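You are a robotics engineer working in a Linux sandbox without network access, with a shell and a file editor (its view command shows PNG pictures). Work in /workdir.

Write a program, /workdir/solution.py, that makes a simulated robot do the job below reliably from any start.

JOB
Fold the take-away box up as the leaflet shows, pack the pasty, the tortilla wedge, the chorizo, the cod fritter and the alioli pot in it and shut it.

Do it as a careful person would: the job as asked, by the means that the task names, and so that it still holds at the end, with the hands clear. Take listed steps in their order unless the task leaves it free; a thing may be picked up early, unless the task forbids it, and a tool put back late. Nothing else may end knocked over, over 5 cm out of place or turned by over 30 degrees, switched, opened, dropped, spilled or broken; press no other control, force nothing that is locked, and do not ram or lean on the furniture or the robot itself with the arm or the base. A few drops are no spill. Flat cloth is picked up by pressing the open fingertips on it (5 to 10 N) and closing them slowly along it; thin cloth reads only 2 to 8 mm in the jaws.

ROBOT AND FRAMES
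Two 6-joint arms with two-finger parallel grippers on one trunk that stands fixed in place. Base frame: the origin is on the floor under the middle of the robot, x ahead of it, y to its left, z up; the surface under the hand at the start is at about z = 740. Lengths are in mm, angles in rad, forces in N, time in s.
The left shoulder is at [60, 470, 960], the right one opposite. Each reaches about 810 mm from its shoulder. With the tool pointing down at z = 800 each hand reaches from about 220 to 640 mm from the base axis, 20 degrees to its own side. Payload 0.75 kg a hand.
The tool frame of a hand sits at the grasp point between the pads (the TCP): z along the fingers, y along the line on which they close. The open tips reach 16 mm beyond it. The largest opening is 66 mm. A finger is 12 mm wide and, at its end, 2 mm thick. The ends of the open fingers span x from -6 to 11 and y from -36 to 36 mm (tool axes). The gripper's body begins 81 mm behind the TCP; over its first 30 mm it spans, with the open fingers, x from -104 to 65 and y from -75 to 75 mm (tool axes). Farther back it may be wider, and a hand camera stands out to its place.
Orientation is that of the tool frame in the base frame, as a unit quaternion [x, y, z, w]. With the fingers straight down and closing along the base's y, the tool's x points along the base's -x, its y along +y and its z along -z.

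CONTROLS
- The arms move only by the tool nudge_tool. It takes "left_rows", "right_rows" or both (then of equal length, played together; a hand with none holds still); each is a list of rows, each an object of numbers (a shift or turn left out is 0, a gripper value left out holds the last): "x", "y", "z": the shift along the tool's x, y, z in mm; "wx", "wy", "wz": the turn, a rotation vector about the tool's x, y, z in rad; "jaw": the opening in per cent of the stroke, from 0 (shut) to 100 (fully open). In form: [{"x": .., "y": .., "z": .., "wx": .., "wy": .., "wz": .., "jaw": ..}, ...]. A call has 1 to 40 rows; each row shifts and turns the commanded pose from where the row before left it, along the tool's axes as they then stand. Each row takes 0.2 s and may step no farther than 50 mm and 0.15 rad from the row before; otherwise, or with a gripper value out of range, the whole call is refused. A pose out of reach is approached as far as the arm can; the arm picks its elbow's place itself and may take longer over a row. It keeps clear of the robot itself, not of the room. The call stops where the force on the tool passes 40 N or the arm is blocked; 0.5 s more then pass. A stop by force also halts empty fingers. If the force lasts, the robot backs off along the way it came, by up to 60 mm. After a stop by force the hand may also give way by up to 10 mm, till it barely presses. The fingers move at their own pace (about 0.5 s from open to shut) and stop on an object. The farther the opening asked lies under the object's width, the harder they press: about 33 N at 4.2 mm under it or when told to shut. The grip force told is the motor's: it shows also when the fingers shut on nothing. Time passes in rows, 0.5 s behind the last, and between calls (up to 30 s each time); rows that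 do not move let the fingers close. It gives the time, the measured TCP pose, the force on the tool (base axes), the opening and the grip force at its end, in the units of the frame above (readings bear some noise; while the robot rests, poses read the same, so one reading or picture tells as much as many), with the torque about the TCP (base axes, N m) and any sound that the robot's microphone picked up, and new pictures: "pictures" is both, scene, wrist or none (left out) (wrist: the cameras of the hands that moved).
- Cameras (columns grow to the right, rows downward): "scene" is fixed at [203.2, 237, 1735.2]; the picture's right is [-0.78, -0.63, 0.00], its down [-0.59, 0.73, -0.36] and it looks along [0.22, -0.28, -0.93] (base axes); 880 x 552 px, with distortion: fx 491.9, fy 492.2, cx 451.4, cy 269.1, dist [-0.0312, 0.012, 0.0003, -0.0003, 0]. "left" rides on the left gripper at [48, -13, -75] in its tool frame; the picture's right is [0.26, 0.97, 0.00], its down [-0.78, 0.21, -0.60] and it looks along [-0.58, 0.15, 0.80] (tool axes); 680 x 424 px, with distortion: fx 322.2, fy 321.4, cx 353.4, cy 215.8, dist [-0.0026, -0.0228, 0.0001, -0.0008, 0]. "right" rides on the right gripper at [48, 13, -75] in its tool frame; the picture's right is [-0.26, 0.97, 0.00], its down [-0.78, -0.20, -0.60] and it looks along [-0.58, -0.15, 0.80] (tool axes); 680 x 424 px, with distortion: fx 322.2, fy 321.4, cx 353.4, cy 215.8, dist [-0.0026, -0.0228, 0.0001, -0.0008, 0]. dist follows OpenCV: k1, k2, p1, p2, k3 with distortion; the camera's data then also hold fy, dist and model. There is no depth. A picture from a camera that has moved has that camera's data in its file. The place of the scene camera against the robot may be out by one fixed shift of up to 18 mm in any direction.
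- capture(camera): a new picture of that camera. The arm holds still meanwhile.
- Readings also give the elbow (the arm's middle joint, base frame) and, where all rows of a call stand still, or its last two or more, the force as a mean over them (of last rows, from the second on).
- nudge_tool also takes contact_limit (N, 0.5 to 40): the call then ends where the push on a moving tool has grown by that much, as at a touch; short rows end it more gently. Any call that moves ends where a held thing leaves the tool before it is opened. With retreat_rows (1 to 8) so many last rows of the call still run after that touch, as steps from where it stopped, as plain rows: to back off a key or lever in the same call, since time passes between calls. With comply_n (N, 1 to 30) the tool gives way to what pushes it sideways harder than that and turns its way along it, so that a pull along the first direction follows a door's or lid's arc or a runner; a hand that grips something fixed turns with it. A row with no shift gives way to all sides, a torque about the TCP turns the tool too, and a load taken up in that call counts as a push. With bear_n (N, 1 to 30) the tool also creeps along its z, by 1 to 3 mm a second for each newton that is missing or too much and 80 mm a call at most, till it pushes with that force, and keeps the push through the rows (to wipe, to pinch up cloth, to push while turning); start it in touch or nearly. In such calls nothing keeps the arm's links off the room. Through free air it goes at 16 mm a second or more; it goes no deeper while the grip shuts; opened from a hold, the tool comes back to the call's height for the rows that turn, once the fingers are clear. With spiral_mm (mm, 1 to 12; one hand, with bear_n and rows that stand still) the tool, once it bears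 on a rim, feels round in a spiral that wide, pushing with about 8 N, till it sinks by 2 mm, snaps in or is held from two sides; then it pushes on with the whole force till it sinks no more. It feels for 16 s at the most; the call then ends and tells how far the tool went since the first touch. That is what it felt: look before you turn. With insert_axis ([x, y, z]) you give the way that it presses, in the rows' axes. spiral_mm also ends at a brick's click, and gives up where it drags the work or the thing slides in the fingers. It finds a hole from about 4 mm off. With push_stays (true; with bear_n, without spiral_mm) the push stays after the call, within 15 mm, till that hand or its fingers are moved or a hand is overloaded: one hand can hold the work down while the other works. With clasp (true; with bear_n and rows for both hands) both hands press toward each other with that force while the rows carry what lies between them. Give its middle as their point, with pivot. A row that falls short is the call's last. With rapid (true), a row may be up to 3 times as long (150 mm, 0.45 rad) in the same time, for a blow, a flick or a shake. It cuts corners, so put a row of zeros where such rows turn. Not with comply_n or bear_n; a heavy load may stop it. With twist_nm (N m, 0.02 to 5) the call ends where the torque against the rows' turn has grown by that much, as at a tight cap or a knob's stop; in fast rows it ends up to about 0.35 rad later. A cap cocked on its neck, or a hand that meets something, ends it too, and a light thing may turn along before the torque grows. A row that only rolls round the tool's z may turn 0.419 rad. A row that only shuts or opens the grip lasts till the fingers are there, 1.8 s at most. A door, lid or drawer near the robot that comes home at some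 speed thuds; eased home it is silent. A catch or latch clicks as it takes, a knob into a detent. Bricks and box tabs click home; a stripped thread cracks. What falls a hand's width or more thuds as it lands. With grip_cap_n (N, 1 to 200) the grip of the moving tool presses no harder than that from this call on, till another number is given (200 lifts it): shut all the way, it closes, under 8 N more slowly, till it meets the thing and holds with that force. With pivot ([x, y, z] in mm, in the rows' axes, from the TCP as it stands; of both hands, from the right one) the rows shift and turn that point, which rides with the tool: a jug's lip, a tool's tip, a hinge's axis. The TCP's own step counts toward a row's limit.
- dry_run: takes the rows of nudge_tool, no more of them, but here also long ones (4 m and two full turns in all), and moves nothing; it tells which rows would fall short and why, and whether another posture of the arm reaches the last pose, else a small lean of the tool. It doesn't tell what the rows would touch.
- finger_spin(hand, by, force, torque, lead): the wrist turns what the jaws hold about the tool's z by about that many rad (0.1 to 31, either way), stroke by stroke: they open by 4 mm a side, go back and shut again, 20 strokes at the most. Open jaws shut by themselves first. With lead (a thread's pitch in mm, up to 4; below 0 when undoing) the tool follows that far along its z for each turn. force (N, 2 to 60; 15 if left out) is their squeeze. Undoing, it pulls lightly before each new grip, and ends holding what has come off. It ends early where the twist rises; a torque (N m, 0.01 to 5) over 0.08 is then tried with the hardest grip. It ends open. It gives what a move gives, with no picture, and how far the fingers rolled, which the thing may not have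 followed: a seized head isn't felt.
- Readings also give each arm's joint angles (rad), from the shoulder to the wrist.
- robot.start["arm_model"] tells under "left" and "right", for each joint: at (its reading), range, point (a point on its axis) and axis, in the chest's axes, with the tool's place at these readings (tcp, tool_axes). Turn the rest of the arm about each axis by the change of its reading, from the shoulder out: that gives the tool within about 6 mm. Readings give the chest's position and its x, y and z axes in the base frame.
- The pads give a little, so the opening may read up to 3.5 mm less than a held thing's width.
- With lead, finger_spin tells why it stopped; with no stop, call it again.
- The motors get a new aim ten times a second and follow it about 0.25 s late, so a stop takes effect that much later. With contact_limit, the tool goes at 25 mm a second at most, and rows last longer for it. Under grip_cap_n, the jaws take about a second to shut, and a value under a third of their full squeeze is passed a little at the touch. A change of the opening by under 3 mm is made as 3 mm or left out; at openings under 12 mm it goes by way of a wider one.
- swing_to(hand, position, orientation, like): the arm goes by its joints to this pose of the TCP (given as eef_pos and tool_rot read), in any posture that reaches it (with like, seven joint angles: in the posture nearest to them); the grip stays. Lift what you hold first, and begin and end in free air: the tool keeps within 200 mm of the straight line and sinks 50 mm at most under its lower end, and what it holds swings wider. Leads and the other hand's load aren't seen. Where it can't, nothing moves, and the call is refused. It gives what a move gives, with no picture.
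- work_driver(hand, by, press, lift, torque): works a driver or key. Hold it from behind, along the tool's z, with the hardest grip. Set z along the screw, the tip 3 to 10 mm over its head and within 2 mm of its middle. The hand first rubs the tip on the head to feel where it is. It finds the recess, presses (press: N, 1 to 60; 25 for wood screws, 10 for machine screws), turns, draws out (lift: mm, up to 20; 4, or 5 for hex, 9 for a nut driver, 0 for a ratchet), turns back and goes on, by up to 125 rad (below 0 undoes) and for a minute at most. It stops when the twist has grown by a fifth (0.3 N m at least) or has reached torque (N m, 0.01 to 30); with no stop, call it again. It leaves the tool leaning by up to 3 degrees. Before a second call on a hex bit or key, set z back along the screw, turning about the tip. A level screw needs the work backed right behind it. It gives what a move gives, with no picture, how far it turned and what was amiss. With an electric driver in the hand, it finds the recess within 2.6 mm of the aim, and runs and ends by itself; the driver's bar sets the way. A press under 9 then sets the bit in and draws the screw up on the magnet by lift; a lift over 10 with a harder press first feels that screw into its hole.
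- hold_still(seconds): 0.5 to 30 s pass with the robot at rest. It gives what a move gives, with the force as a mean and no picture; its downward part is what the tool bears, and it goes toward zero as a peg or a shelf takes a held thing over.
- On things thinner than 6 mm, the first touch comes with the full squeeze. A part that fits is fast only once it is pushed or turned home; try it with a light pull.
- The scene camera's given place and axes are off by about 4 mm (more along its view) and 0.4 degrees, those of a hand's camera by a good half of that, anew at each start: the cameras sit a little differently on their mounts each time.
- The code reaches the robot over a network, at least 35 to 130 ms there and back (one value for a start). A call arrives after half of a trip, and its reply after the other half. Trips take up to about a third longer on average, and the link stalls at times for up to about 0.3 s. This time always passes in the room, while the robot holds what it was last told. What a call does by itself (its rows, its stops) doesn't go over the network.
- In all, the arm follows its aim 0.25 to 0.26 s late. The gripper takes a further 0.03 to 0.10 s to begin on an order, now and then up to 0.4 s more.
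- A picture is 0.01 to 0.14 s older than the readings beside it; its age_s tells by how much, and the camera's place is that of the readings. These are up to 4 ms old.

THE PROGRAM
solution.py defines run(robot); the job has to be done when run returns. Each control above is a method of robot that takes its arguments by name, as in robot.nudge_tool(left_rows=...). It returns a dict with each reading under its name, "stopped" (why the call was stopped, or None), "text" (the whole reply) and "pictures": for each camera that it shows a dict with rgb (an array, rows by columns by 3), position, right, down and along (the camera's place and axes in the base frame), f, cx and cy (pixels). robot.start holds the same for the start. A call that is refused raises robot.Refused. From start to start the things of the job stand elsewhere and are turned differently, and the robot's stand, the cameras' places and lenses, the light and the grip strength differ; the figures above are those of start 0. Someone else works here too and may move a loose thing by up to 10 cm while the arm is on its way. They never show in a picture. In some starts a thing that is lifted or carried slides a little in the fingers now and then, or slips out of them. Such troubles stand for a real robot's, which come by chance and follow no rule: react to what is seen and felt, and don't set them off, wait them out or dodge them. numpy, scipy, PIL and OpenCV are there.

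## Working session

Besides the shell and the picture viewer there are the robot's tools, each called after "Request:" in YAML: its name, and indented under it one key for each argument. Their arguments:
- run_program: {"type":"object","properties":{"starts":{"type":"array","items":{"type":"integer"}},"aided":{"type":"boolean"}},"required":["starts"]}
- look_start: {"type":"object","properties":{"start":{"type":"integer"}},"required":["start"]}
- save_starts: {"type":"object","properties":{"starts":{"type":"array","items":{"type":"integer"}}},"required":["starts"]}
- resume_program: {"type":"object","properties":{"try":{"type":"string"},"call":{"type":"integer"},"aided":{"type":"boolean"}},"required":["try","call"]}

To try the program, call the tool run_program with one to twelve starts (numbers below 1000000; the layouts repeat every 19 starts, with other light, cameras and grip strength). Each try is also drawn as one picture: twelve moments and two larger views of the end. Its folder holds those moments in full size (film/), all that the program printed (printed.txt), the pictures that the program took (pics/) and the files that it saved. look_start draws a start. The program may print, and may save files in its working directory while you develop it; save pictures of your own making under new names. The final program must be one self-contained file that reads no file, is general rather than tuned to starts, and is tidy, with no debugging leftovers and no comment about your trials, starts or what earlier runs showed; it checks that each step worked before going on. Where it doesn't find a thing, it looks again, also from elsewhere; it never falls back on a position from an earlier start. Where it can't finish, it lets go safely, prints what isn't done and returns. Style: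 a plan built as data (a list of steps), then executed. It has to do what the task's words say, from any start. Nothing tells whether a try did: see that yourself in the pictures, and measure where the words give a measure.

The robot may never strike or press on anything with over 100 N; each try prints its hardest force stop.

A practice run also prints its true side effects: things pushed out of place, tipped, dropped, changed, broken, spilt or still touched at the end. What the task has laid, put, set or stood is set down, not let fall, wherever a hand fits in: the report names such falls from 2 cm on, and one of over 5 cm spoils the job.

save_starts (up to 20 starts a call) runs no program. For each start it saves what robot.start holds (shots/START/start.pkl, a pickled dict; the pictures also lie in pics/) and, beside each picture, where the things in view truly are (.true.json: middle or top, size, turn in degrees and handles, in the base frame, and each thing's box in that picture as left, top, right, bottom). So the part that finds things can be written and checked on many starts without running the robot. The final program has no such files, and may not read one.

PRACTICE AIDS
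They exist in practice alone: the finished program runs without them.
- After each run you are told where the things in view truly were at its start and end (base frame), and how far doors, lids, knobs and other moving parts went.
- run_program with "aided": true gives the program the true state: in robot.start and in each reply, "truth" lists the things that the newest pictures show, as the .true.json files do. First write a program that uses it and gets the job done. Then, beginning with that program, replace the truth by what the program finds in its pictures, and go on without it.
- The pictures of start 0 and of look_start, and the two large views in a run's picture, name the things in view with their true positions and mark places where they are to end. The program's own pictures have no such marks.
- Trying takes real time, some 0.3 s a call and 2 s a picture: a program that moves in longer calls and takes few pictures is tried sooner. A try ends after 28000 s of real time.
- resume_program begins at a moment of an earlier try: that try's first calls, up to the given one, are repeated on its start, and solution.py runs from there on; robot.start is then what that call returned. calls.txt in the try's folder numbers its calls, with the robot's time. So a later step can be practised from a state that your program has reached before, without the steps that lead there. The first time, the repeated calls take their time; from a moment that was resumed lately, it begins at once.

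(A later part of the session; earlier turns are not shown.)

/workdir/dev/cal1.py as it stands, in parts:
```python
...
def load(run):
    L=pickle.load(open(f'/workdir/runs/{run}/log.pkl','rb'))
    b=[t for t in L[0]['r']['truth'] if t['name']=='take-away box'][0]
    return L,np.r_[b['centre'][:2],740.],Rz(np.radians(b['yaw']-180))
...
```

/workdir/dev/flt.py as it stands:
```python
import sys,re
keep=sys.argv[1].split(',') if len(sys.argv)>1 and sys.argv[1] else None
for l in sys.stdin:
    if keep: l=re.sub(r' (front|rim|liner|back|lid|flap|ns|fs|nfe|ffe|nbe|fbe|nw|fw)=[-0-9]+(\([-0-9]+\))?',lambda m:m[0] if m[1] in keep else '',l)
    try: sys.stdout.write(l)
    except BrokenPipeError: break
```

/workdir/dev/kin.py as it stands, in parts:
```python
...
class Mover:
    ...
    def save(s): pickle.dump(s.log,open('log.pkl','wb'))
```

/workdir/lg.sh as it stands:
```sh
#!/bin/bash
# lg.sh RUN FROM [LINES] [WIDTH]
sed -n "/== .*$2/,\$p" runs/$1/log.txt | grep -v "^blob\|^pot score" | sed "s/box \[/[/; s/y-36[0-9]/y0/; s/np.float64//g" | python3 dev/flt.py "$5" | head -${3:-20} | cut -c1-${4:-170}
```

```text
truly, parts that move: take-away box lid flap turns from 90 (shut) to 0 (open) degrees: 0 at the start, -10.5 to 136.9 on the way, 87.3 at the end; take-away box right lid wing turns from 90 (shut) to 0 (open) degrees: 0 at the start, 0 to 159 on the way, 91.3 at the end; take-away box right back ear turns from 90 (shut) to 0 (open) degrees: 0 at the start, -8.3 to 154.7 on the way, 89.4 at the end; take-away box lid turns from 90 (shut) to 0 (open) degrees: 0 at the start, 0 to 92.3 on the way, 92.3 at the end; take-away box back wall turns from 90 (shut) to 0 (open) degrees: -0 at the start, -0 to 90.5 on the way, 87.4 at the end; take-away box right side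 turns from 90 (shut) to 0 (open) degrees: 0 at the start, 0 to 139.8 on the way, 89.5 at the end; take-away box left lid wing turns from 90 (shut) to 0 (open) degrees: 0 at the start, 0 to 161.1 on the way, 94.9 at the end; take-away box front wall turns from 90 (shut) to 0 (open) degrees: -0 at the start, -0 to 91 on the way, 89.5 at the end
ALL DONE
real 2004 s

start 326: the program ran to its end; ended at 1150 s after 412 calls; force stops 0; side effects: none; picture: runs/108_start326/film.png
truly, at the start (base frame, mm): take-away box middle [505.0, 277.0, 741.0], turned 177.0 degrees; pasty middle [378.0, -255.0, 754.0], turned -86.0 degrees; take-away box inside top [505.0, 275.0, 743.0], turned 177.0 degrees; tortilla wedge middle [440.0, -255.0, 757.0], turned -90.0 degrees; chorizo middle [502.0, -255.0, 756.0], turned -96.0 degrees; cod fritter middle [560.0, -255.0, 758.0], turned -82.0 degrees; alioli pot middle [622.0, -255.0, 759.0], turned -90.0 degrees; take-away box right back ear middle [379.0, 157.0, 741.0], turned to 0.0 degrees (shut 90.0, open 0.0); take-away box right lid wing middle [383.0, 33.0, 741.0], turned to 0.0 degrees (shut 90.0, open 0.0); take-away box lid middle [494.0, 31.0, 741.0], turned to 0.0 degrees (shut 90.0, open 0.0); take-away box back wall middle [499.0, 151.0, 741.0], turned to -0.0 degrees (shut 90.0, open 0.0); take-away box right side middle [384.0, 282.0, 741.0], turned to 0.0 degrees (shut 90.0, open 0.0); black order tray middle [500.0, -255.0, 746.0], turned -90.0 degrees; take-away box lid flap middle [489.0, -85.0, 741.0], turned to 0.0 degrees (shut 90.0, open 0.0); take-away box left lid wing middle [604.0, 23.0, 741.0], turned to 0.0 degrees (shut 90.0, open 0.0); take-away box left back ear middle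 [620.0, 146.0, 741.0], turned to 0.0 degrees (shut 90.0, open 0.0)
truly, at the end (base frame, mm): take-away box middle [377.0, 19.0, 741.0], turned -1.0 degrees; take-away box inside top [377.0, 21.0, 743.0], turned -1.0 degrees; take-away box back wall middle [379.0, 122.0, 766.0], turned to 87.9 degrees (shut 90.0, open 0.0); take-away box lid middle [377.0, 26.0, 786.0], turned to 94.1 degrees (shut 90.0, open 0.0); take-away box left lid wing middle [285.0, 25.0, 767.0], turned to 91.5 degrees (shut 90.0, open 0.0); black order tray middle [507.0, -253.0, 746.0], turned -90.0 degrees; take-away box left side middle [280.0, 21.0, 766.0], turned to 89.5 degrees (shut 90.0, open 0.0); take-away box right lid wing middle [468.0, 22.0, 767.0], turned to 94.0 degrees (shut 90.0, open 0.0); take-away box right side middle [474.0, 18.0, 766.0], turned to 89.5 degrees (shut 90.0, open 0.0); take-away box wall top middle [375.0, -79.0, 790.0], turned to 80.8 degrees (shut 90.0, open 0.0); take-away box inner wall middle [375.0, -75.0, 767.0], turned to 98.2 degrees (shut 90.0, open 0.0); take-away box lid flap middle [375.0, -71.0, 763.0], turned to 85.8 degrees (shut 90.0, open 0.0); take-away box front wall middle [375.0, -82.0, 766.0], turned to 89.5 degrees (shut 90.0, open 0.0); burger press plunger middle [660.0, -670.0, 1042.0], slid to -0.0 (shut 0.0, open 85.0)
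truly, parts that move: take-away box right back ear turns from 90 (shut) to 0 (open) degrees: 0 at the start, -6.8 to 154.6 on the way, 89.9 at the end; take-away box right lid wing turns from 90 (shut) to 0 (open) degrees: 0 at the start, 0 to 159.3 on the way, 94 at the end; take-away box lid turns from 90 (shut) to 0 (open) degrees: 0 at the start, 0 to 94.1 on the way, 94.1 at the end; take-away box back wall turns from 90 (shut) to 0 (open) degrees: -0 at the start, -0.2 to 90.5 on the way, 87.9 at the end; take-away box right side turns from 90 (shut) to 0 (open) degrees: 0 at the start, 0 to 139 on the way, 89.5 at the end; take-away box lid flap turns from 90 (shut) to 0 (open) degrees: 0 at the start, -10.5 to 135.9 on the way, 85.8 at the end; take-away box left lid wing turns from 90 (shut) to 0 (open) degrees: 0 at the start, 0 to 159.6 on the way, 91.5 at the end; take-away box left back ear turns from 90 (shut) to 0 (open) degrees: 0 at the start, -1 to 146.3 on the way, 89.8 at the end
ALL DONE
real 2069 s

start 327: the program ran to its end; ended at 1127 s after 409 calls; force stops 0; side effects: none; picture: runs/108_start327/film.png
truly, at the start (base frame, mm): take-away box middle [473.0, 336.0, 741.0], turned 178.0 degrees; pasty middle [328.0, -205.0, 754.0], turned -86.0 degrees; take-away box inside top [473.0, 334.0, 743.0], turned 178.0 degrees; tortilla wedge middle [390.0, -205.0, 757.0], turned -90.0 degrees; chorizo middle [452.0, -205.0, 756.0], turned -96.0 degrees; cod fritter middle [510.0, -205.0, 758.0], turned -82.0 degrees; alioli pot middle [572.0, -205.0, 759.0], turned -90.0 degrees; black order tray middle [450.0, -205.0, 746.0], turned -90.0 degrees; take-away box right lid wing middle [351.0, 91.0, 741.0],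 turned to 0.0 degrees (shut 90.0, open 0.0); take-away box right back ear middle [347.0, 216.0, 741.0], turned to 0.0 degrees (shut 90.0, open 0.0); take-away box lid middle [462.0, 90.0, 741.0], turned to 0.0 degrees (shut 90.0, open 0.0); take-away box lid flap middle [457.0, -26.0, 741.0], turned to 0.0 degrees (shut 90.0, open 0.0); take-away box back wall middle [467.0, 210.0, 741.0], turned to -0.0 degrees (shut 90.0, open 0.0); take-away box right side middle [352.0, 341.0, 741.0], turned to 0.0 degrees (shut 90.0, open 0.0); take-away box left lid wing middle [573.0, 82.0, 741.0], turned to 0.0 degrees (shut 90.0, open 0.0); take-away box left back ear middle [588.0, 206.0, 741.0], turned to 0.0 degrees (shut 90.0, open 0.0)
truly, at the end (base frame, mm): take-away box inside top [378.0, 26.0, 743.0], turned 0.0 degrees; take-away box back wall middle [378.0, 127.0, 766.0], turned to 87.9 degrees (shut 90.0, open 0.0); take-away box lid middle [378.0, 31.0, 786.0], turned to 94.1 degrees (shut 90.0, open 0.0); take-away box left lid wing middle [286.0, 28.0, 767.0], turned to 90.3 degrees (shut 90.0, open 0.0); take-away box left side middle [281.0, 24.0, 766.0], turned to 89.5 degrees (shut 90.0, open 0.0); burger press plunger middle [610.0, -620.0, 1042.0], slid to -0.0 (shut 0.0, open 85.0); take-away box right lid wing middle [468.0, 28.0, 767.0], turned to 95.5 degrees (shut 90.0, open 0.0); black order tray middle [450.0, -205.0, 746.0], turned -90.0 degrees; take-away box right side middle [475.0, 24.0, 766.0], turned to 89.5 degrees (shut 90.0, open 0.0); take-away box wall top middle [378.0, -74.0, 790.0], turned to 87.1 degrees (shut 90.0, open 0.0); take-away box lid flap middle [378.0, -66.0, 763.0], turned to 85.8 degrees (shut 90.0, open 0.0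); take-away box inner wall middle [378.0, -71.0, 766.0], turned to 92.1 degrees (shut 90.0, open 0.0); take-away box front wall middle [378.0, -78.0, 766.0], turned to 89.4 degrees (shut 90.0, open 0.0); mince ball middle [585.0, -789.0, 893.0], turned -90.0 degrees
truly, parts that move: take-away box right lid wing turns from 90 (shut) to 0 (open) degrees: 0 at the start, 0 to 162 on the way, 95.5 at the end; take-away box right back ear turns from 90 (shut) to 0 (open) degrees: 0 at the start, -8 to 148.1 on the way, 89.4 at the end; take-away box lid turns from 90 (shut) to 0 (open) degrees: 0 at the start, 0 to 94.1 on the way, 94.1 at the end; take-away box lid flap turns from 90 (shut) to 0 (open) degrees: 0 at the start, -10.3 to 136.5 on the way, 85.8 at the end; take-away box back wall turns from 90 (shut) to 0 (open) degrees: -0 at the start, -0 to 90.5 on the way, 87.9 at the end; take-away box right side turns from 90 (shut) to 0 (open) degrees: 0 at the start, 0 to 139.7 on the way, 89.5 at the end; take-away box left lid wing turns from 90 (shut) to 0 (open) degrees: 0 at the start, 0 to 159.8 on the way, 90.3 at the end; take-away box left back ear turns from 90 (shut) to 0 (open) degrees: 0 at the start, -1 to 144.3 on the way, 89.4 at the end
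ALL DONE
real 2030 s

start 328: the program ran to its end; ended at 1146 s after 421 calls; force stops 0; side effects: none; picture: runs/108_start328/film.png
truly, at the start (base frame, mm): take-away box middle [429.0, 267.0, 741.0], turned -179.0 degrees; pasty middle [278.0, -255.0, 754.0], turned -86.0 degrees; take-away box inside top [429.0, 265.0, 743.0], turned -179.0 degrees; tortilla wedge middle [340.0, -255.0, 757.0], turned -90.0 degrees; chorizo middle [402.0, -255.0, 756.0], turned -96.0 degrees; cod fritter middle [460.0, -255.0, 758.0], turned -82.0 degrees; alioli pot middle [522.0, -255.0, 759.0], turned -90.0 degrees; take-away box right back ear middle [311.0, 139.0, 741.0], turned to 0.0 degrees (shut 90.0, open 0.0); take-away box right lid wing middle [323.0, 15.0, 741.0], turned to 0.0 degrees (shut 90.0, open 0.0); take-away box back wall middle [431.0, 141.0, 741.0], turned to -0.0 degrees (shut 90.0, open 0.0); take-away box lid middle [434.0, 21.0, 741.0], turned to 0.0 degrees (shut 90.0, open 0.0); take-away box right side middle [308.0, 265.0, 741.0], turned to 0.0 degrees (shut 90.0, open 0.0); take-away box left back ear middle [552.0, 144.0, 741.0], turned to 0.0 degrees (shut 90.0, open 0.0); take-away box left lid wing middle [544.0, 19.0, 741.0], turned to 0.0 degrees (shut 90.0, open 0.0); take-away box lid flap middle [436.0, -95.0, 741.0], turned to 0.0 degrees (shut 90.0, open 0.0); black order tray middle [400.0, -255.0, 746.0], turned -90.0 degrees
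truly, at the end (base frame, mm): take-away box inside top [378.0, 20.0, 743.0], turned -2.0 degrees; take-away box back wall middle [381.0, 121.0, 766.0], turned to 89.1 degrees (shut 90.0, open 0.0); take-away box lid middle [378.0, 24.0, 786.0], turned to 92.8 degrees (shut 90.0, open 0.0); black order tray middle [402.0, -255.0, 746.0], turned -90.0 degrees; take-away box left lid wing middle [288.0, 24.0, 767.0], turned to 94.8 degrees (shut 90.0, open 0.0); take-away box left side middle [281.0, 21.0, 766.0], turned to 89.5 degrees (shut 90.0, open 0.0); take-away box right lid wing middle [471.0, 19.0, 767.0], turned to 87.8 degrees (shut 90.0, open 0.0); take-away box right side middle [475.0, 16.0, 766.0], turned to 89.5 degrees (shut 90.0, open 0.0); take-away box wall top middle [375.0, -80.0, 790.0], turned to 82.3 degrees (shut 90.0, open 0.0); take-away box inner wall middle [375.0, -76.0, 767.0], turned to 96.8 degrees (shut 90.0, open 0.0); take-away box lid flap middle [375.0, -72.0, 763.0], turned to 87.3 degrees (shut 90.0, open 0.0); take-away box front wall middle [375.0, -83.0, 766.0], turned to 89.5 degrees (shut 90.0, open 0.0); box leaflet middle [672.0, 129.0, 873.0], turned -91.0 degrees
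truly, parts that move: take-away box right back ear turns from 90 (shut) to 0 (open) degrees: 0 at the start, -6.9 to 151.2 on the way, 90.6 at the end; take-away box right lid wing turns from 90 (shut) to 0 (open) degrees: 0 at the start, -0.2 to 155.9 on the way, 87.8 at the end; take-away box back wall turns from 90 (shut) to 0 (open) degrees: -0 at the start, -0.7 to 90.5 on the way, 89.1 at the end; take-away box lid turns from 90 (shut) to 0 (open) degrees: 0 at the start, 0 to 92.8 on the way, 92.8 at the end; take-away box right side turns from 90 (shut) to 0 (open) degrees: 0 at the start, 0 to 139.2 on the way, 89.5 at the end; take-away box left back ear turns from 90 (shut) to 0 (open) degrees: 0 at the start, -1 to 149.6 on the way, 91 at the end; take-away box left lid wing turns from 90 (shut) to 0 (open) degrees: 0 at the start, 0 to 160.7 on the way, 94.8 at the end; take-away box lid flap turns from 90 (shut) to 0 (open) degrees: 0 at the start, -9.7 to 136.5 on the way, 87.3 at the end
ALL DONE
real 2033 s

start 329: the program ran to its end; ended at 1134 s after 416 calls; force stops 0; side effects: none; picture: runs/108_start329/film.png
truly, at the start (base frame, mm): take-away box middle [506.0, 285.0, 741.0], turned 178.0 degrees; pasty middle [378.0, -255.0, 754.0], turned -86.0 degrees; take-away box inside top [506.0, 284.0, 743.0], turned 178.0 degrees; tortilla wedge middle [440.0, -255.0, 757.0], turned -90.0 degrees; chorizo middle [502.0, -255.0, 756.0], turned -96.0 degrees; cod fritter middle [560.0, -255.0, 758.0], turned -82.0 degrees; alioli pot middle [622.0, -255.0, 759.0], turned -90.0 degrees; take-away box right lid wing middle [387.0, 40.0, 741.0], turned to 0.0 degrees (shut 90.0, open 0.0); take-away box right back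 ear middle [381.0, 164.0, 741.0], turned to 0.0 degrees (shut 90.0, open 0.0); take-away box lid middle [497.0, 39.0, 741.0], turned to 0.0 degrees (shut 90.0, open 0.0); black order tray middle [500.0, -255.0, 746.0], turned -90.0 degrees; take-away box back wall middle [502.0, 160.0, 741.0], turned to -0.0 degrees (shut 90.0, open 0.0); take-away box lid flap middle [494.0, -77.0, 741.0], turned to 0.0 degrees (shut 90.0, open 0.0); take-away box right side middle [385.0, 289.0, 741.0], turned to 0.0 degrees (shut 90.0, open 0.0); take-away box left lid wing middle [608.0, 32.0, 741.0], turned to 0.0 degrees (shut 90.0, open 0.0); take-away box left back ear middle [622.0, 156.0, 741.0], turned to 0.0 degrees (shut 90.0, open 0.0)
truly, at the end (base frame, mm): take-away box middle [377.0, 20.0, 741.0], turned -2.0 degrees; take-away box inside top [377.0, 22.0, 743.0], turned -2.0 degrees; take-away box lid middle [377.0, 27.0, 789.0], turned to 92.7 degrees (shut 90.0, open 0.0); take-away box back wall middle [381.0, 123.0, 766.0], turned to 87.4 degrees (shut 90.0, open 0.0); take-away box left lid wing middle [286.0, 28.0, 770.0], turned to 94.6 degrees (shut 90.0, open 0.0); black order tray middle [493.0, -256.0, 746.0], turned -90.0 degrees; take-away box left side middle [280.0, 24.0, 766.0], turned to 89.5 degrees (shut 90.0, open 0.0); take-away box right lid wing middle [468.0, 20.0, 770.0], turned to 93.1 degrees (shut 90.0, open 0.0); take-away box right side middle [473.0, 16.0, 766.0], turned to 89.5 degrees (shut 90.0, open 0.0); take-away box wall top middle [373.0, -78.0, 790.0], turned to 82.0 degrees (shut 90.0, open 0.0); take-away box lid flap middle [373.0, -70.0, 770.0], turned to 87.0 degrees (shut 90.0, open 0.0); take-away box inner wall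 middle [373.0, -74.0, 767.0], turned to 97.1 degrees (shut 90.0, open 0.0); take-away box front wall middle [372.0, -81.0, 766.0], turned to 89.5 degrees (shut 90.0, open 0.0); burger press plunger middle [660.0, -670.0, 1042.0], slid to -0.0 (shut 0.0, open 85.0)
truly, parts that move: take-away box right lid wing turns from 90 (shut) to 0 (open) degrees: 0 at the start, 0 to 161.5 on the way, 93.1 at the end; take-away box right back ear turns from 90 (shut) to 0 (open) degrees: 0 at the start, -5.7 to 154.7 on the way, 89.4 at the end; take-away box lid turns from 90 (shut) to 0 (open) degrees: 0 at the start, 0 to 92.7 on the way, 92.7 at the end; take-away box back wall turns from 90 (shut) to 0 (open) degrees: -0 at the start, -1.1 to 90.5 on the way, 87.4 at the end; take-away box lid flap turns from 90 (shut) to 0 (open) degrees: 0 at the start, -10.6 to 135.9 on the way, 87 at the end; take-away box right side turns from 90 (shut) to 0 (open) degrees: 0 at the start, 0 to 138.3 on the way, 89.5 at the end; take-away box left lid wing turns from 90 (shut) to 0 (open) degrees: 0 at the start, 0 to 160.1 on the way, 94.6 at the end; take-away box left back ear turns from 90 (shut) to 0 (open) degrees: 0 at the start, -1 to 147.6 on the way, 89.4 at the end
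ALL DONE
real 2006 s

start 330: the program ran to its end; ended at 1176 s after 421 calls; force stops 0; side effects: none; picture: runs/108_start330/film.png
truly, at the start (base frame, mm): take-away box middle [505.0, 225.0, 741.0], turned 166.0 degrees; pasty middle [328.0, -305.0, 754.0], turned -86.0 degrees; take-away box inside top [504.0, 224.0, 743.0], turned 166.0 degrees; tortilla wedge middle [390.0, -305.0, 757.0], turned -90.0 degrees; chorizo middle [452.0, -305.0, 756.0], turned -96.0 degrees; cod fritter middle [510.0, -305.0, 758.0], turned -82.0 degrees; alioli pot middle [572.0, -305.0, 759.0], turned -90.0 degrees; black order tray middle [450.0, -305.0, 746.0], turned -90.0 degrees; take-away box lid flap middle [414.0, -126.0, 741.0], turned to 0.0 degrees (shut 90.0, open 0.0); take-away box right lid wing middle [335.0, 11.0, 741.0], turned to 0.0 degrees (shut 90.0, open 0.0); take-away box right back ear middle [357.0, 134.0, 741.0], turned to 0.0 degrees (shut 90.0, open 0.0); take-away box lid middle [443.0, -13.0, 741.0], turned to 0.0 degrees (shut 90.0, open 0.0); take-away box left lid wing middle [550.0, -44.0, 741.0], turned to 0.0 degrees (shut 90.0, open 0.0); take-away box back wall middle [473.0, 103.0, 741.0], turned to -0.0 degrees (shut 90.0, open 0.0); take-away box right side middle [388.0, 255.0, 741.0], turned to 0.0 degrees (shut 90.0, open 0.0); burger press plunger middle [610.0, -720.0, 1042.0], slid to -0.0 (shut 0.0, open 85.0)
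truly, at the end (base frame, mm): take-away box middle [374.0, 22.0, 741.0], turned -1.0 degrees; take-away box inside top [374.0, 24.0, 743.0], turned -1.0 degrees; black order tray middle [450.0, -305.0, 746.0], turned -90.0 degrees; take-away box back wall middle [376.0, 124.0, 766.0], turned to 89.2 degrees (shut 90.0, open 0.0); take-away box lid middle [374.0, 28.0, 786.0], turned to 92.7 degrees (shut 90.0, open 0.0); take-away box left lid wing middle [283.0, 27.0, 767.0], turned to 91.9 degrees (shut 90.0, open 0.0); take-away box left side middle [278.0, 24.0, 766.0], turned to 89.5 degrees (shut 90.0, open 0.0); take-away box right lid wing middle [467.0, 24.0, 767.0], turned to 87.8 degrees (shut 90.0, open 0.0); take-away box right side middle [471.0, 21.0, 766.0], turned to 89.5 degrees (shut 90.0, open 0.0); take-away box wall top middle [373.0, -76.0, 790.0], turned to 80.6 degrees (shut 90.0, open 0.0); take-away box inner wall middle [373.0, -72.0, 767.0], turned to 98.4 degrees (shut 90.0, open 0.0); take-away box lid flap middle [373.0, -68.0, 763.0], turned to 87.4 degrees (shut 90.0, open 0.0); take-away box front wall middle [373.0, -79.0, 766.0], turned to 89.5 degrees (shut 90.0, open 0.0); burger press plunger middle [610.0, -720.0, 1042.0], slid to -0.0 (shut 0.0, open 85.0)
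truly, parts that move: take-away box lid flap turns from 90 (shut) to 0 (open) degrees: 0 at the start, -8.7 to 135.9 on the way, 87.4 at the end; take-away box right lid wing turns from 90 (shut) to 0 (open) degrees: 0 at the start, 0 to 171.9 on the way, 87.8 at the end; take-away box right back ear turns from 90 (shut) to 0 (open) degrees: 0 at the start, -7.2 to 150.5 on the way, 91.8 at the end; take-away box lid turns from 90 (shut) to 0 (open) degrees: 0 at the start, 0 to 92.7 on the way, 92.7 at the end; take-away box left lid wing turns from 90 (shut) to 0 (open) degrees: 0 at the start, 0 to 160.7 on the way, 91.9 at the end; take-away box back wall turns from 90 (shut) to 0 (open) degrees: -0 at the start, -0.2 to 90.5 on the way, 89.2 at the end; take-away box right side turns from 90 (shut) to 0 (open) degrees: 0 at the start, 0 to 139.4 on the way, 89.5 at the end; burger press plunger slides from 0 (shut) to 85 (open) mm: -0 at the start, -0 to -0 on the way, -0 at the end
ALL DONE
real 2041 s

start 331: the program ran to its end; ended at 1133 s after 410 calls; force stops 0; side effects: none; picture: runs/108_start331/film.png
truly, at the start (base frame, mm): take-away box middle [466.0, 279.0, 741.0], turned -174.0 degrees; pasty middle [278.0, -255.0, 754.0], turned -86.0 degrees; take-away box inside top [466.0, 277.0, 743.0], turned -174.0 degrees; tortilla wedge middle [340.0, -255.0, 757.0], turned -90.0 degrees; chorizo middle [402.0, -255.0, 756.0], turned -96.0 degrees; cod fritter middle [460.0, -255.0, 758.0], turned -82.0 degrees; alioli pot middle [522.0, -255.0, 759.0], turned -90.0 degrees; black order tray middle [400.0, -255.0, 746.0], turned -90.0 degrees; take-away box right back ear middle [359.0, 142.0, 741.0], turned to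 0.0 degrees (shut 90.0, open 0.0); take-away box right lid wing middle [381.0, 19.0, 741.0], turned to 0.0 degrees (shut 90.0, open 0.0); take-away box lid flap middle [503.0, -81.0, 741.0], turned to 0.0 degrees (shut 90.0, open 0.0); take-away box back wall middle [479.0, 154.0, 741.0], turned to -0.0 degrees (shut 90.0, open 0.0); take-away box lid middle [491.0, 34.0, 741.0], turned to 0.0 degrees (shut 90.0, open 0.0); take-away box right side middle [346.0, 267.0, 741.0], turned to 0.0 degrees (shut 90.0, open 0.0); take-away box left lid wing middle [602.0, 42.0, 741.0], turned to 0.0 degrees (shut 90.0, open 0.0); take-away box left back ear middle [599.0, 167.0, 741.0], turned to 0.0 degrees (shut 90.0, open 0.0)
truly, at the end (base frame, mm): take-away box inside top [379.0, 27.0, 743.0], turned -2.0 degrees; take-away box lid middle [379.0, 33.0, 788.0], turned to 93.4 degrees (shut 90.0, open 0.0); take-away box back wall middle [381.0, 128.0, 766.0], turned to 87.4 degrees (shut 90.0, open 0.0); black order tray middle [399.0, -256.0, 746.0], turned -90.0 degrees; take-away box left lid wing middle [287.0, 32.0, 769.0], turned to 91.1 degrees (shut 90.0, open 0.0); take-away box left side middle [282.0, 28.0, 766.0], turned to 89.5 degrees (shut 90.0, open 0.0); burger press plunger middle [560.0, -670.0, 1042.0], slid to -0.0 (shut 0.0, open 85.0); take-away box right lid wing middle [471.0, 27.0, 769.0], turned to 88.5 degrees (shut 90.0, open 0.0); take-away box right side middle [475.0, 23.0, 766.0], turned to 89.5 degrees (shut 90.0, open 0.0); take-away box wall top middle [376.0, -73.0, 790.0], turned to 80.3 degrees (shut 90.0, open 0.0); take-away box lid flap middle [376.0, -64.0, 767.0], turned to 86.3 degrees (shut 90.0, open 0.0); take-away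 box inner wall middle [376.0, -69.0, 767.0], turned to 98.7 degrees (shut 90.0, open 0.0); take-away box front wall middle [376.0, -76.0, 766.0], turned to 89.5 degrees (shut 90.0, open 0.0)
truly, parts that move: take-away box right back ear turns from 90 (shut) to 0 (open) degrees: 0 at the start, -6.7 to 148.3 on the way, 89.4 at the end; take-away box right lid wing turns from 90 (shut) to 0 (open) degrees: 0 at the start, 0 to 157.8 on the way, 88.5 at the end; take-away box lid flap turns from 90 (shut) to 0 (open) degrees: 0 at the start, -9.6 to 136.8 on the way, 86.3 at the end; take-away box back wall turns from 90 (shut) to 0 (open) degrees: -0 at the start, -0 to 90.5 on the way, 87.4 at the end; take-away box lid turns from 90 (shut) to 0 (open) degrees: 0 at the start, 0 to 93.4 on the way, 93.4 at the end; take-away box right side turns from 90 (shut) to 0 (open) degrees: 0 at the start, 0 to 138.9 on the way, 89.5 at the end; take-away box left lid wing turns from 90 (shut) to 0 (open) degrees: 0 at the start, 0 to 159.5 on the way, 91.1 at the end; take-away box left back ear turns from 90 (shut) to 0 (open) degrees: 0 at the start, -1 to 145.5 on the way, 89.4 at the end
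ALL DONE
real 2097 s
```

```bash
cd /workdir; cat dev/pack.py; ./lg.sh 108_start320 "pack the tortilla" 40 200; grep -h -o "\[short [0-9]*\]" runs/108_*/log.txt | sort | uniq -c
```

```text
# ---------------------------------------------------------------- packing

TRAY_FLOOR = TABLE + 4
LIFT = 58  # takes a food over the walls of the box


class Food(NamedTuple):
    length: float
    width: float
    hue: float  # from 0 for red to 1 for yellow
    widest: tuple  # the heights between which it has about its full outline
    hold: float  # the height of the fingertips that take it
    slot: tuple  # its place on the floor of the box


POT = "alioli pot"
FOODS = {"pasty": Food(72, 39, 0.59, (3, 9), 2, (45, 35)),
         "tortilla wedge": Food(79, 40, 0.68, (19, 26), 5, (-44, 34)),
         "chorizo": Food(80, 27, 0.2, (8, 17), 5, (2, 12)),
         "cod fritter": Food(56, 41, 0.52, (10, 19), 5, (-43, -50)),
         POT: Food(49, 49, None, (31, 31), 12, (42, -51))}


class Spot(NamedTuple):
    """Where a food stands, and the bearing of its length in degrees."""
    point: np.ndarray
    bearing: float


def top_view(view, image, middle, reach, height):
    """The image laid out on a level plane, a millimetre to a cell."""
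    span = np.arange(-reach, reach + 1.0)
    points = np.stack(np.meshgrid(span + middle[0], span + middle[1], [TRAY_FLOOR + height]), -1)[:, :, 0]
    return sample(image, view.project(points))


def find_pot(view, middle, reach):
    """The pot is known by the green word on its white lid."""
    green, light, kind = (top_view(view, image, middle, reach, FOODS[POT].widest[1])
                          for image in (view.colour[..., 1] - view.colour[..., 0], view.light, view.kind))
    stroke = np.ones((13, 13), np.uint8)
    paper = cv2.morphologyEx(light, cv2.MORPH_CLOSE, stroke) + 0.05
    ink = np.maximum(cv2.morphologyEx(np.maximum(green, 0), cv2.MORPH_TOPHAT, stroke) / paper - 0.015, 0) * (light < 0.85 * paper)
    r = np.hypot(*np.mgrid[-29:30, -29:30])
    disc, ring, lid, beyond = (band / band.sum() for band in (r < 19, abs(r - 21) < 1.3, abs(r - 22.5) < 2, abs(r - 27) < 2))
    score = cv2.filter2D(ink, -1, disc - ring) * (cv2.filter2D((kind < -0.5).astype(np.float32), -1, ring) > 0.93)
    note('pot score %.4f' % score.max())
    if score.max() < 0.0015:
        return None
    rim = np.where(score > 0.7 * score.max(), cv2.filter2D(paper, -1, lid - beyond), -1)
    return Spot(vec(*(np.unravel_index(rim.argmax(), rim.shape)[::-1] + middle[:2] - reach), TRAY_FLOOR), 90)


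def food_mask(view, name, middle, reach):
    """Where, on the level plane, the picture shows food at all the heights at which this one is widest."""
    coloured = ((view.tint > 0.2) & (cv2.GaussianBlur(view.colour[..., 0], (0, 0), 1.0) > 0.25)).astype(np.float32)
    return np.all([top_view(view, coloured, middle, reach, height) > 0.5 for height in FOODS[name].widest], 0)


def find_food(view, name, middle, reach):
    """The spot of this food within reach of the middle, known by its colour and size, or None."""
    if name == POT:
        return find_pot(view, middle, reach)
    red, green, blue = cv2.split(cv2.GaussianBlur(view.colour, (0, 0), 1.0))
    mask = food_mask(view, name, middle, reach)
    hues = top_view(view, (green - blue) / np.maximum(red - blue, 0.05), middle, reach, FOODS[name].widest[1])
    count, labels = cv2.connectedComponents(cv2.morphologyEx(mask.astype(np.uint8), cv2.MORPH_OPEN, np.ones((5, 5))))
    best, least = None, 14
    for label in range(1, count):
        cells = np.argwhere(labels == label)[:, ::-1].astype(float)
        if len(cells) < 600:
            continue
        across, along = np.linalg.eigh(np.cov(cells.T))[1].T
        length, width, hue = np.ptp(cells @ along), np.ptp(cells @ across), np.median(hues[labels == label])
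        costs = {other: ((length - food.length) / 5) ** 2 + ((width - food.width) / 4) ** 2 + ((hue - food.hue) / 0.06) ** 2
                 for other, food in FOODS.items() if other != POT}
        note('blob', round(length), round(width), round(hue, 2), min(costs, key=costs.get), round(min(costs.values())), end='; ')
        waist = cells[np.abs((cells - cells.mean(0)) @ along) < 5] @ across
        offset = along * (cells @ along).mean() + across * (waist.min() + waist.max()) / 2 - reach
        if costs[name] < least and (min(costs, key=costs.get) == name or np.linalg.norm(offset) < 12):
            best = Spot(vec(*(middle[:2] + offset), TRAY_FLOOR), np.degrees(np.arctan2(along[1], along[0])) % 180)
            least = costs[name]
    return best


def seek(bench, names):
    """Looks for these foods with the right hand's camera: first where they were or beside the blank, then farther round."""
    known = [bench.foods[name].point for name in names if name in bench.foods]
    middle = np.mean(known, 0) if known else vec(bench.edge + 210, -240, TABLE)
    wanted = list(names)
    for shift in ((0, 0, 0), (60, -50, 0), (-60, 50, 0), (0, 150, 0), (0, 280, 0)):
        target = middle + shift
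        bench.watch(bench.right, target, 310, 180, 74)
        view = bench.views(bench.right)[0]
        for name in list(wanted):
            spot = find_food(view, name, target, 210)
            if spot:
                bench.foods[name] = spot; tell(name, spot)
                wanted.remove(name)
        if not wanted:
            return
    raise Trouble(f"the {wanted[0]} is not to be seen")


def find_tray(bench):
    seek(bench, list(FOODS))
    bench.tray = np.median([spot.point[1] for spot in bench.foods.values()]) + 68
    park(bench, bench.right)


def slot_of(box, name):
    return Spot(box.place((*FOODS[name].slot, CARD)), (box.yaw + 90) % 180)


def is_packed(box, spot):
    return np.abs((spot.point - box.p) @ box.R)[:2].max() < 80


class Style(NamedTuple):
    """How a food is held: the jaws one way round or the other, leaning along it, and turned at the tray and at the box."""
    flip: float
    lean: float
    turns: tuple

    def pose(self, spots, share, height, gap=None):
        """The fingertips across the food, so high above its foot, when it has come this share of the way."""
        point = (1 - share) * spots[0].point + share * spots[1].point
        bearing = np.interp(share, (0, 1), [spot.bearing + more for spot, more in zip(spots, self.turns)])
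        return Pose(point + height * EZ, hand(bearing - 90 + self.flip, self.lean, bearing), gap=gap)


def best_style(bench, name, spots):
    """The way to hold this food that suits the arm best, all along from the one spot to the other, or None."""
    arm, food, walls = bench.right, FOODS[name], bench.box.distances(but="floor")

    def merit(style):
        carried = [style.pose(spots, share, food.hold + LIFT) for share in np.linspace(0, 1, 9)]
        ends = [style.pose(spots, share, food.hold) for share in (0, 1)]
        ease = min(bench.ease(arm, ends[:1] + carried + ends[1:]), 1)
        for pose in ends if ease > -np.inf else ():
            points, sizes = arm.balls(arm.posture(pose), food.width + 6)
            ease = min(ease, 0.7 + (walls(points) - sizes).min() / 12)
        return ease - style.lean / 100

    turns = itertools.product((-90, -75, -105), (0, 20, 45, -20, -45, -90)) if name == POT else ((0, 0), (180, 0), (-180, 0))
    style = max(itertools.starmap(Style, itertools.product((0, 180), (0, 10, 18, 25, 32), turns)), key=merit); note(style, merit(style))
    return style if merit(style) > (0.3 if is_packed(bench.box, spots[0]) else -0.5) else None


def pack(bench, name):
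    """Takes one food with a light grip and sets it down in its place in the box."""
    arm, food = bench.right, FOODS[name]
    seek(bench, [name])
    spots = [bench.foods[name], slot_of(bench.box, name)]
    style, low, high = best_style(bench, name, spots), food.hold - 1.5 * bench.grasps[name], food.hold + LIFT
    if is_packed(bench.box, spots[0]) and (style is None or np.linalg.norm(spots[0].point - spots[1].point) < 18):
        return  # it has slipped into the box, and is best left where it lies

    def at(share, height, gap=None):
        if style is None:
            raise Trouble(f"the {name} is out of reach")
        return style.pose(spots, share, height, gap)

    def overlooking(share, height=high + 5, gap=OPEN):
        return at(share, height, gap)._replace(local=fingertip(0, 0) - 15 * EX)

    bench.travel(arm, overlooking(0), bench.box)
    spots[1] = slot_of(bench.look(), name)
    for _ in range(3):
        before, seen = spots[0], find_food(bench.views(arm)[0], name, spots[0].point, 90)
        if seen is None:
            raise Trouble(f"the {name} is no longer there")
        turned = (seen.bearing - before.bearing + 90) % 180 - 90
        spots[0] = bench.foods[name] = Spot(seen.point, before.bearing + turned); tell(name, seen)
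        if np.linalg.norm(seen.point - before.point) < 8:
            break
        style = best_style(bench, name, spots)
        bench.travel(arm, overlooking(0), bench.box)
    bench.line(arm, [overlooking(0, FOOD_TOP - TRAY_FLOOR + 7, min(food.width + 13, OPEN))], step=10)
    seen = find_food(bench.views(arm)[0], name, spots[0].point, 50); note('  close', name, seen and seen.point - spots[0].point)
    if seen is None or np.linalg.norm(seen.point - spots[0].point) > 10:  # a fingertip would come down on it
        raise Trouble(f"the {name} is no longer under the hand")
    bench.line(arm, [at(0, low + 10)], step=10)
    bench.line(arm, [at(0, low)] * 2, step=4); say('down', arm)
    bench.line(arm, [at(0, low, 0)] * 10, grip_cap_n=4); say('shut', arm)
    bench.grasps[name] += 1
    held = arm.gap
    if not 0.45 * food.width < held < food.width + 6:
        raise Trouble(f"the {name} is not in the hand")
    bench.way_down = [at(0, high), at(0, low)]
    bench.line(arm, [at(0, high)], step=10); say('lifted', arm)
    bench.line(arm, [at(share, high) for share in np.linspace(0, 1, 9)[1:]], step=15); say('over', arm)
    if arm.gap < 0.4 * food.width:
        raise Trouble(f"the {name} has left the hand")
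    bench.foods[name], bench.way_down = spots[1], []
    bench.line(arm, [at(1, low + 10)], step=10, loose=True)
    bench.line(arm, [at(1, low + 1)] * 2, step=3, loose=True); say('set', arm)
    bench.line(arm, [at(1, low + 1, arm.gap + 12)] * 4 + [at(1, high), overlooking(1)], step=10, grip_cap_n=200); say('free', arm)
    view = bench.views(arm)[0]
    seen = find_food(view, name, spots[1].point, 90)
    if seen and is_packed(bench.box, seen):
        bench.foods[name] = seen; tell(name, seen)
    elif name == POT or food_mask(view, name, spots[1].point, 6).mean() < 0.6:
        raise Trouble(f"the {name} is not to be seen in the box")
== pack the tortilla wedge #321 t=913 real=1647
Style(flip=180, lean=10, turns=(0, 0)) 0.8517043978637694
  look #326 389/0 [380.5  21.2] 178.8 d [-1.5  1.2] 0.8 back=16 lid=22(24) flap=70(70) ns=89 fs=89 fbe=88 ffe=83 nfe=82(90) nbe=93 front=90(90) rim=83(81) liner=97(98) nw=91(90) fw=96(96)
  down #331 [382, 20, 741] y-182 t0 flap=70 front=90 fw=96 rim=81 liner=98 lid=24 nfe=90 nw=90 | gap 52.7 F [-1 -1  4] gf 0 err [2 1 0]
  shut #332 [382, 20, 741] y-182 t0 flap=70 front=90 fw=96 rim=81 liner=98 lid=24 nfe=90 nw=90 | gap 29.9 F [-3 -1  4] gf 5 err [1 1 0]
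  lifted #333 [382, 20, 741] y-182 t0 flap=70 fw=96 rim=81 front=90 lid=24 liner=98 nw=90 nfe=90 | gap 29.9 F [ 1  0 -8] gf 4 err [ 0  0 -2]
   STOP #334 stopped in row 9 (right hand): the held thing left the tool; the commanded pose is now the measured one
TROUBLE stopped in row 9 (right hand): the held thing left the tool; the commanded pose is now the measured one
  look #350 393/0 [380.5  21.3] 178.8 d [-1.5  1.3] 0.8 back=16 lid=22(24) flap=70(70) ns=89 fs=89 fbe=88 ffe=83 nfe=82(90) nbe=93 front=90(90) rim=83(81) liner=97(98) nw=91(90) fw=96(96)
  look #373 390/0 [380.6  21.4] 178.7 d [-1.4  1.4] 0.7 back=16 lid=22(24) flap=70(70) ns=88 fs=89(89) fbe=88 ffe=83(90) nfe=82 nbe=93 front=90(90) rim=83(81) liner=97(98) nw=91(90) fw=96(96)
  look #396 393/0 [380.5  21.2] 178.7 d [-1.5  1.2] 0.7 back=16 lid=22(24) flap=70(70) ns=88 fs=89(89) fbe=88 ffe=83(90) nfe=82 nbe=93 front=90(90) rim=83(81) liner=97(98) nw=90(90) fw=96(96)
      2 [short 6]
      3 [short 7]
      1 [short 8]
```

```bash
cd /workdir; sed -n '/== pack the tortilla/,$p' runs/108_start320/log.txt | grep -o "blob [^;]*;" | head -24 | tr '\n' ' '; ls runs/108_start320/pics | grep right.png | tail -22 | tr '\n' ' '; python3 - <<'EOF'
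import pickle
L=pickle.load(open('/workdir/runs/108_start320/log.pkl','rb'))
for i in (332,333,345,351,352):
    n,k,r=L[i]
    print(i,n,r.get('right_eef_pos'),r.get('right_finger_gap'),r.get('heard'),[ {a:t[a] for a in t if a in('centre','yaw','tilt','size')} for t in r.get('truth',[]) if 'tortilla' in t['name']])
EOF
```

```text
blob 79 36 0.69 tortilla wedge 1; blob 78 26 0.17 chorizo 0; blob 55 39 0.53 cod fritter 0; blob 75 25 0.17 chorizo 1; blob 76 38 0.67 tortilla wedge 1; blob 73 37 0.65 pasty 1; blob 138 60 0.61 tortilla wedge 166; blob 54 40 0.53 cod fritter 0; blob 95 61 0.19 chorizo 83; blob 54 38 0.53 cod fritter 1; blob 132 59 0.35 tortilla wedge 165; blob 55 42 0.53 cod fritter 0; blob 66 36 0.57 pasty 2; blob 137 60 0.61 tortilla wedge 163; blob 54 40 0.53 cod fritter 0; blob 96 61 0.19 chorizo 85; blob 54 38 0.53 cod fritter 1; blob 132 60 0.37 tortilla wedge 163; blob 54 42 0.53 cod fritter 0; blob 65 36 0.57 pasty 3; blob 138 60 0.6 tortilla wedge 166; blob 55 40 0.54 cod fritter 0; blob 96 61 0.19 chorizo 84; blob 54 39 0.53 cod fritter 1; 339_right.png 343_right.png 345_right.png 354_right.png 356_right.png 360_right.png 362_right.png 385_right.png 387_right.png 389_right.png 391_right.png 393_right.png 408_right.png 410_right.png 412_right.png 414_right.png 416_right.png 431_right.png 433_right.png 435_right.png 437_right.png 439_right.png 332 nudge_tool [345.4, -308.9, 821.3] 29.9 None [{'centre': [345.0, -306.0, 813.0], 'size': [79.0, 40.0, 26.0], 'yaw': -89.0, 'tilt': 0}]
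333 nudge_tool [371.8, -208.0, 822.3] 0.0 None [{'centre': [361.0, -252.0, 764.0], 'size': [79.0, 40.0, 26.0], 'yaw': -68.0, 'tilt': 10}]
345 nudge_tool [374.3, -212.4, 841.0] 25.0 None [{'centre': [361.0, -252.0, 764.0], 'size': [79.0, 40.0, 26.0], 'yaw': -68.0, 'tilt': 10}]
351 nudge_tool [279.6, -311.2, 958.0] 65.8 None [{'centre': [361.0, -252.0, 764.0], 'size': [79.0, 40.0, 26.0], 'yaw': -68.0, 'tilt': 10}]
352 nudge_tool [340.9, -361.7, 959.0] 65.8 None [{'centre': [361.0, -252.0, 764.0], 'size': [79.0, 40.0, 26.0], 'yaw': -68.0, 'tilt': 10}]
```

```bash
cd /workdir; python3 -c "
from PIL import Image
im=Image.new('RGB',(1360,848))
for k,n in enumerate((354,385,387,389)): im.paste(Image.open(f'runs/108_start320/pics/{n}_right.png'),(680*(k%2),424*(k//2)))
im.save('/tmp/a.png')"
```

```text
(no output)
```

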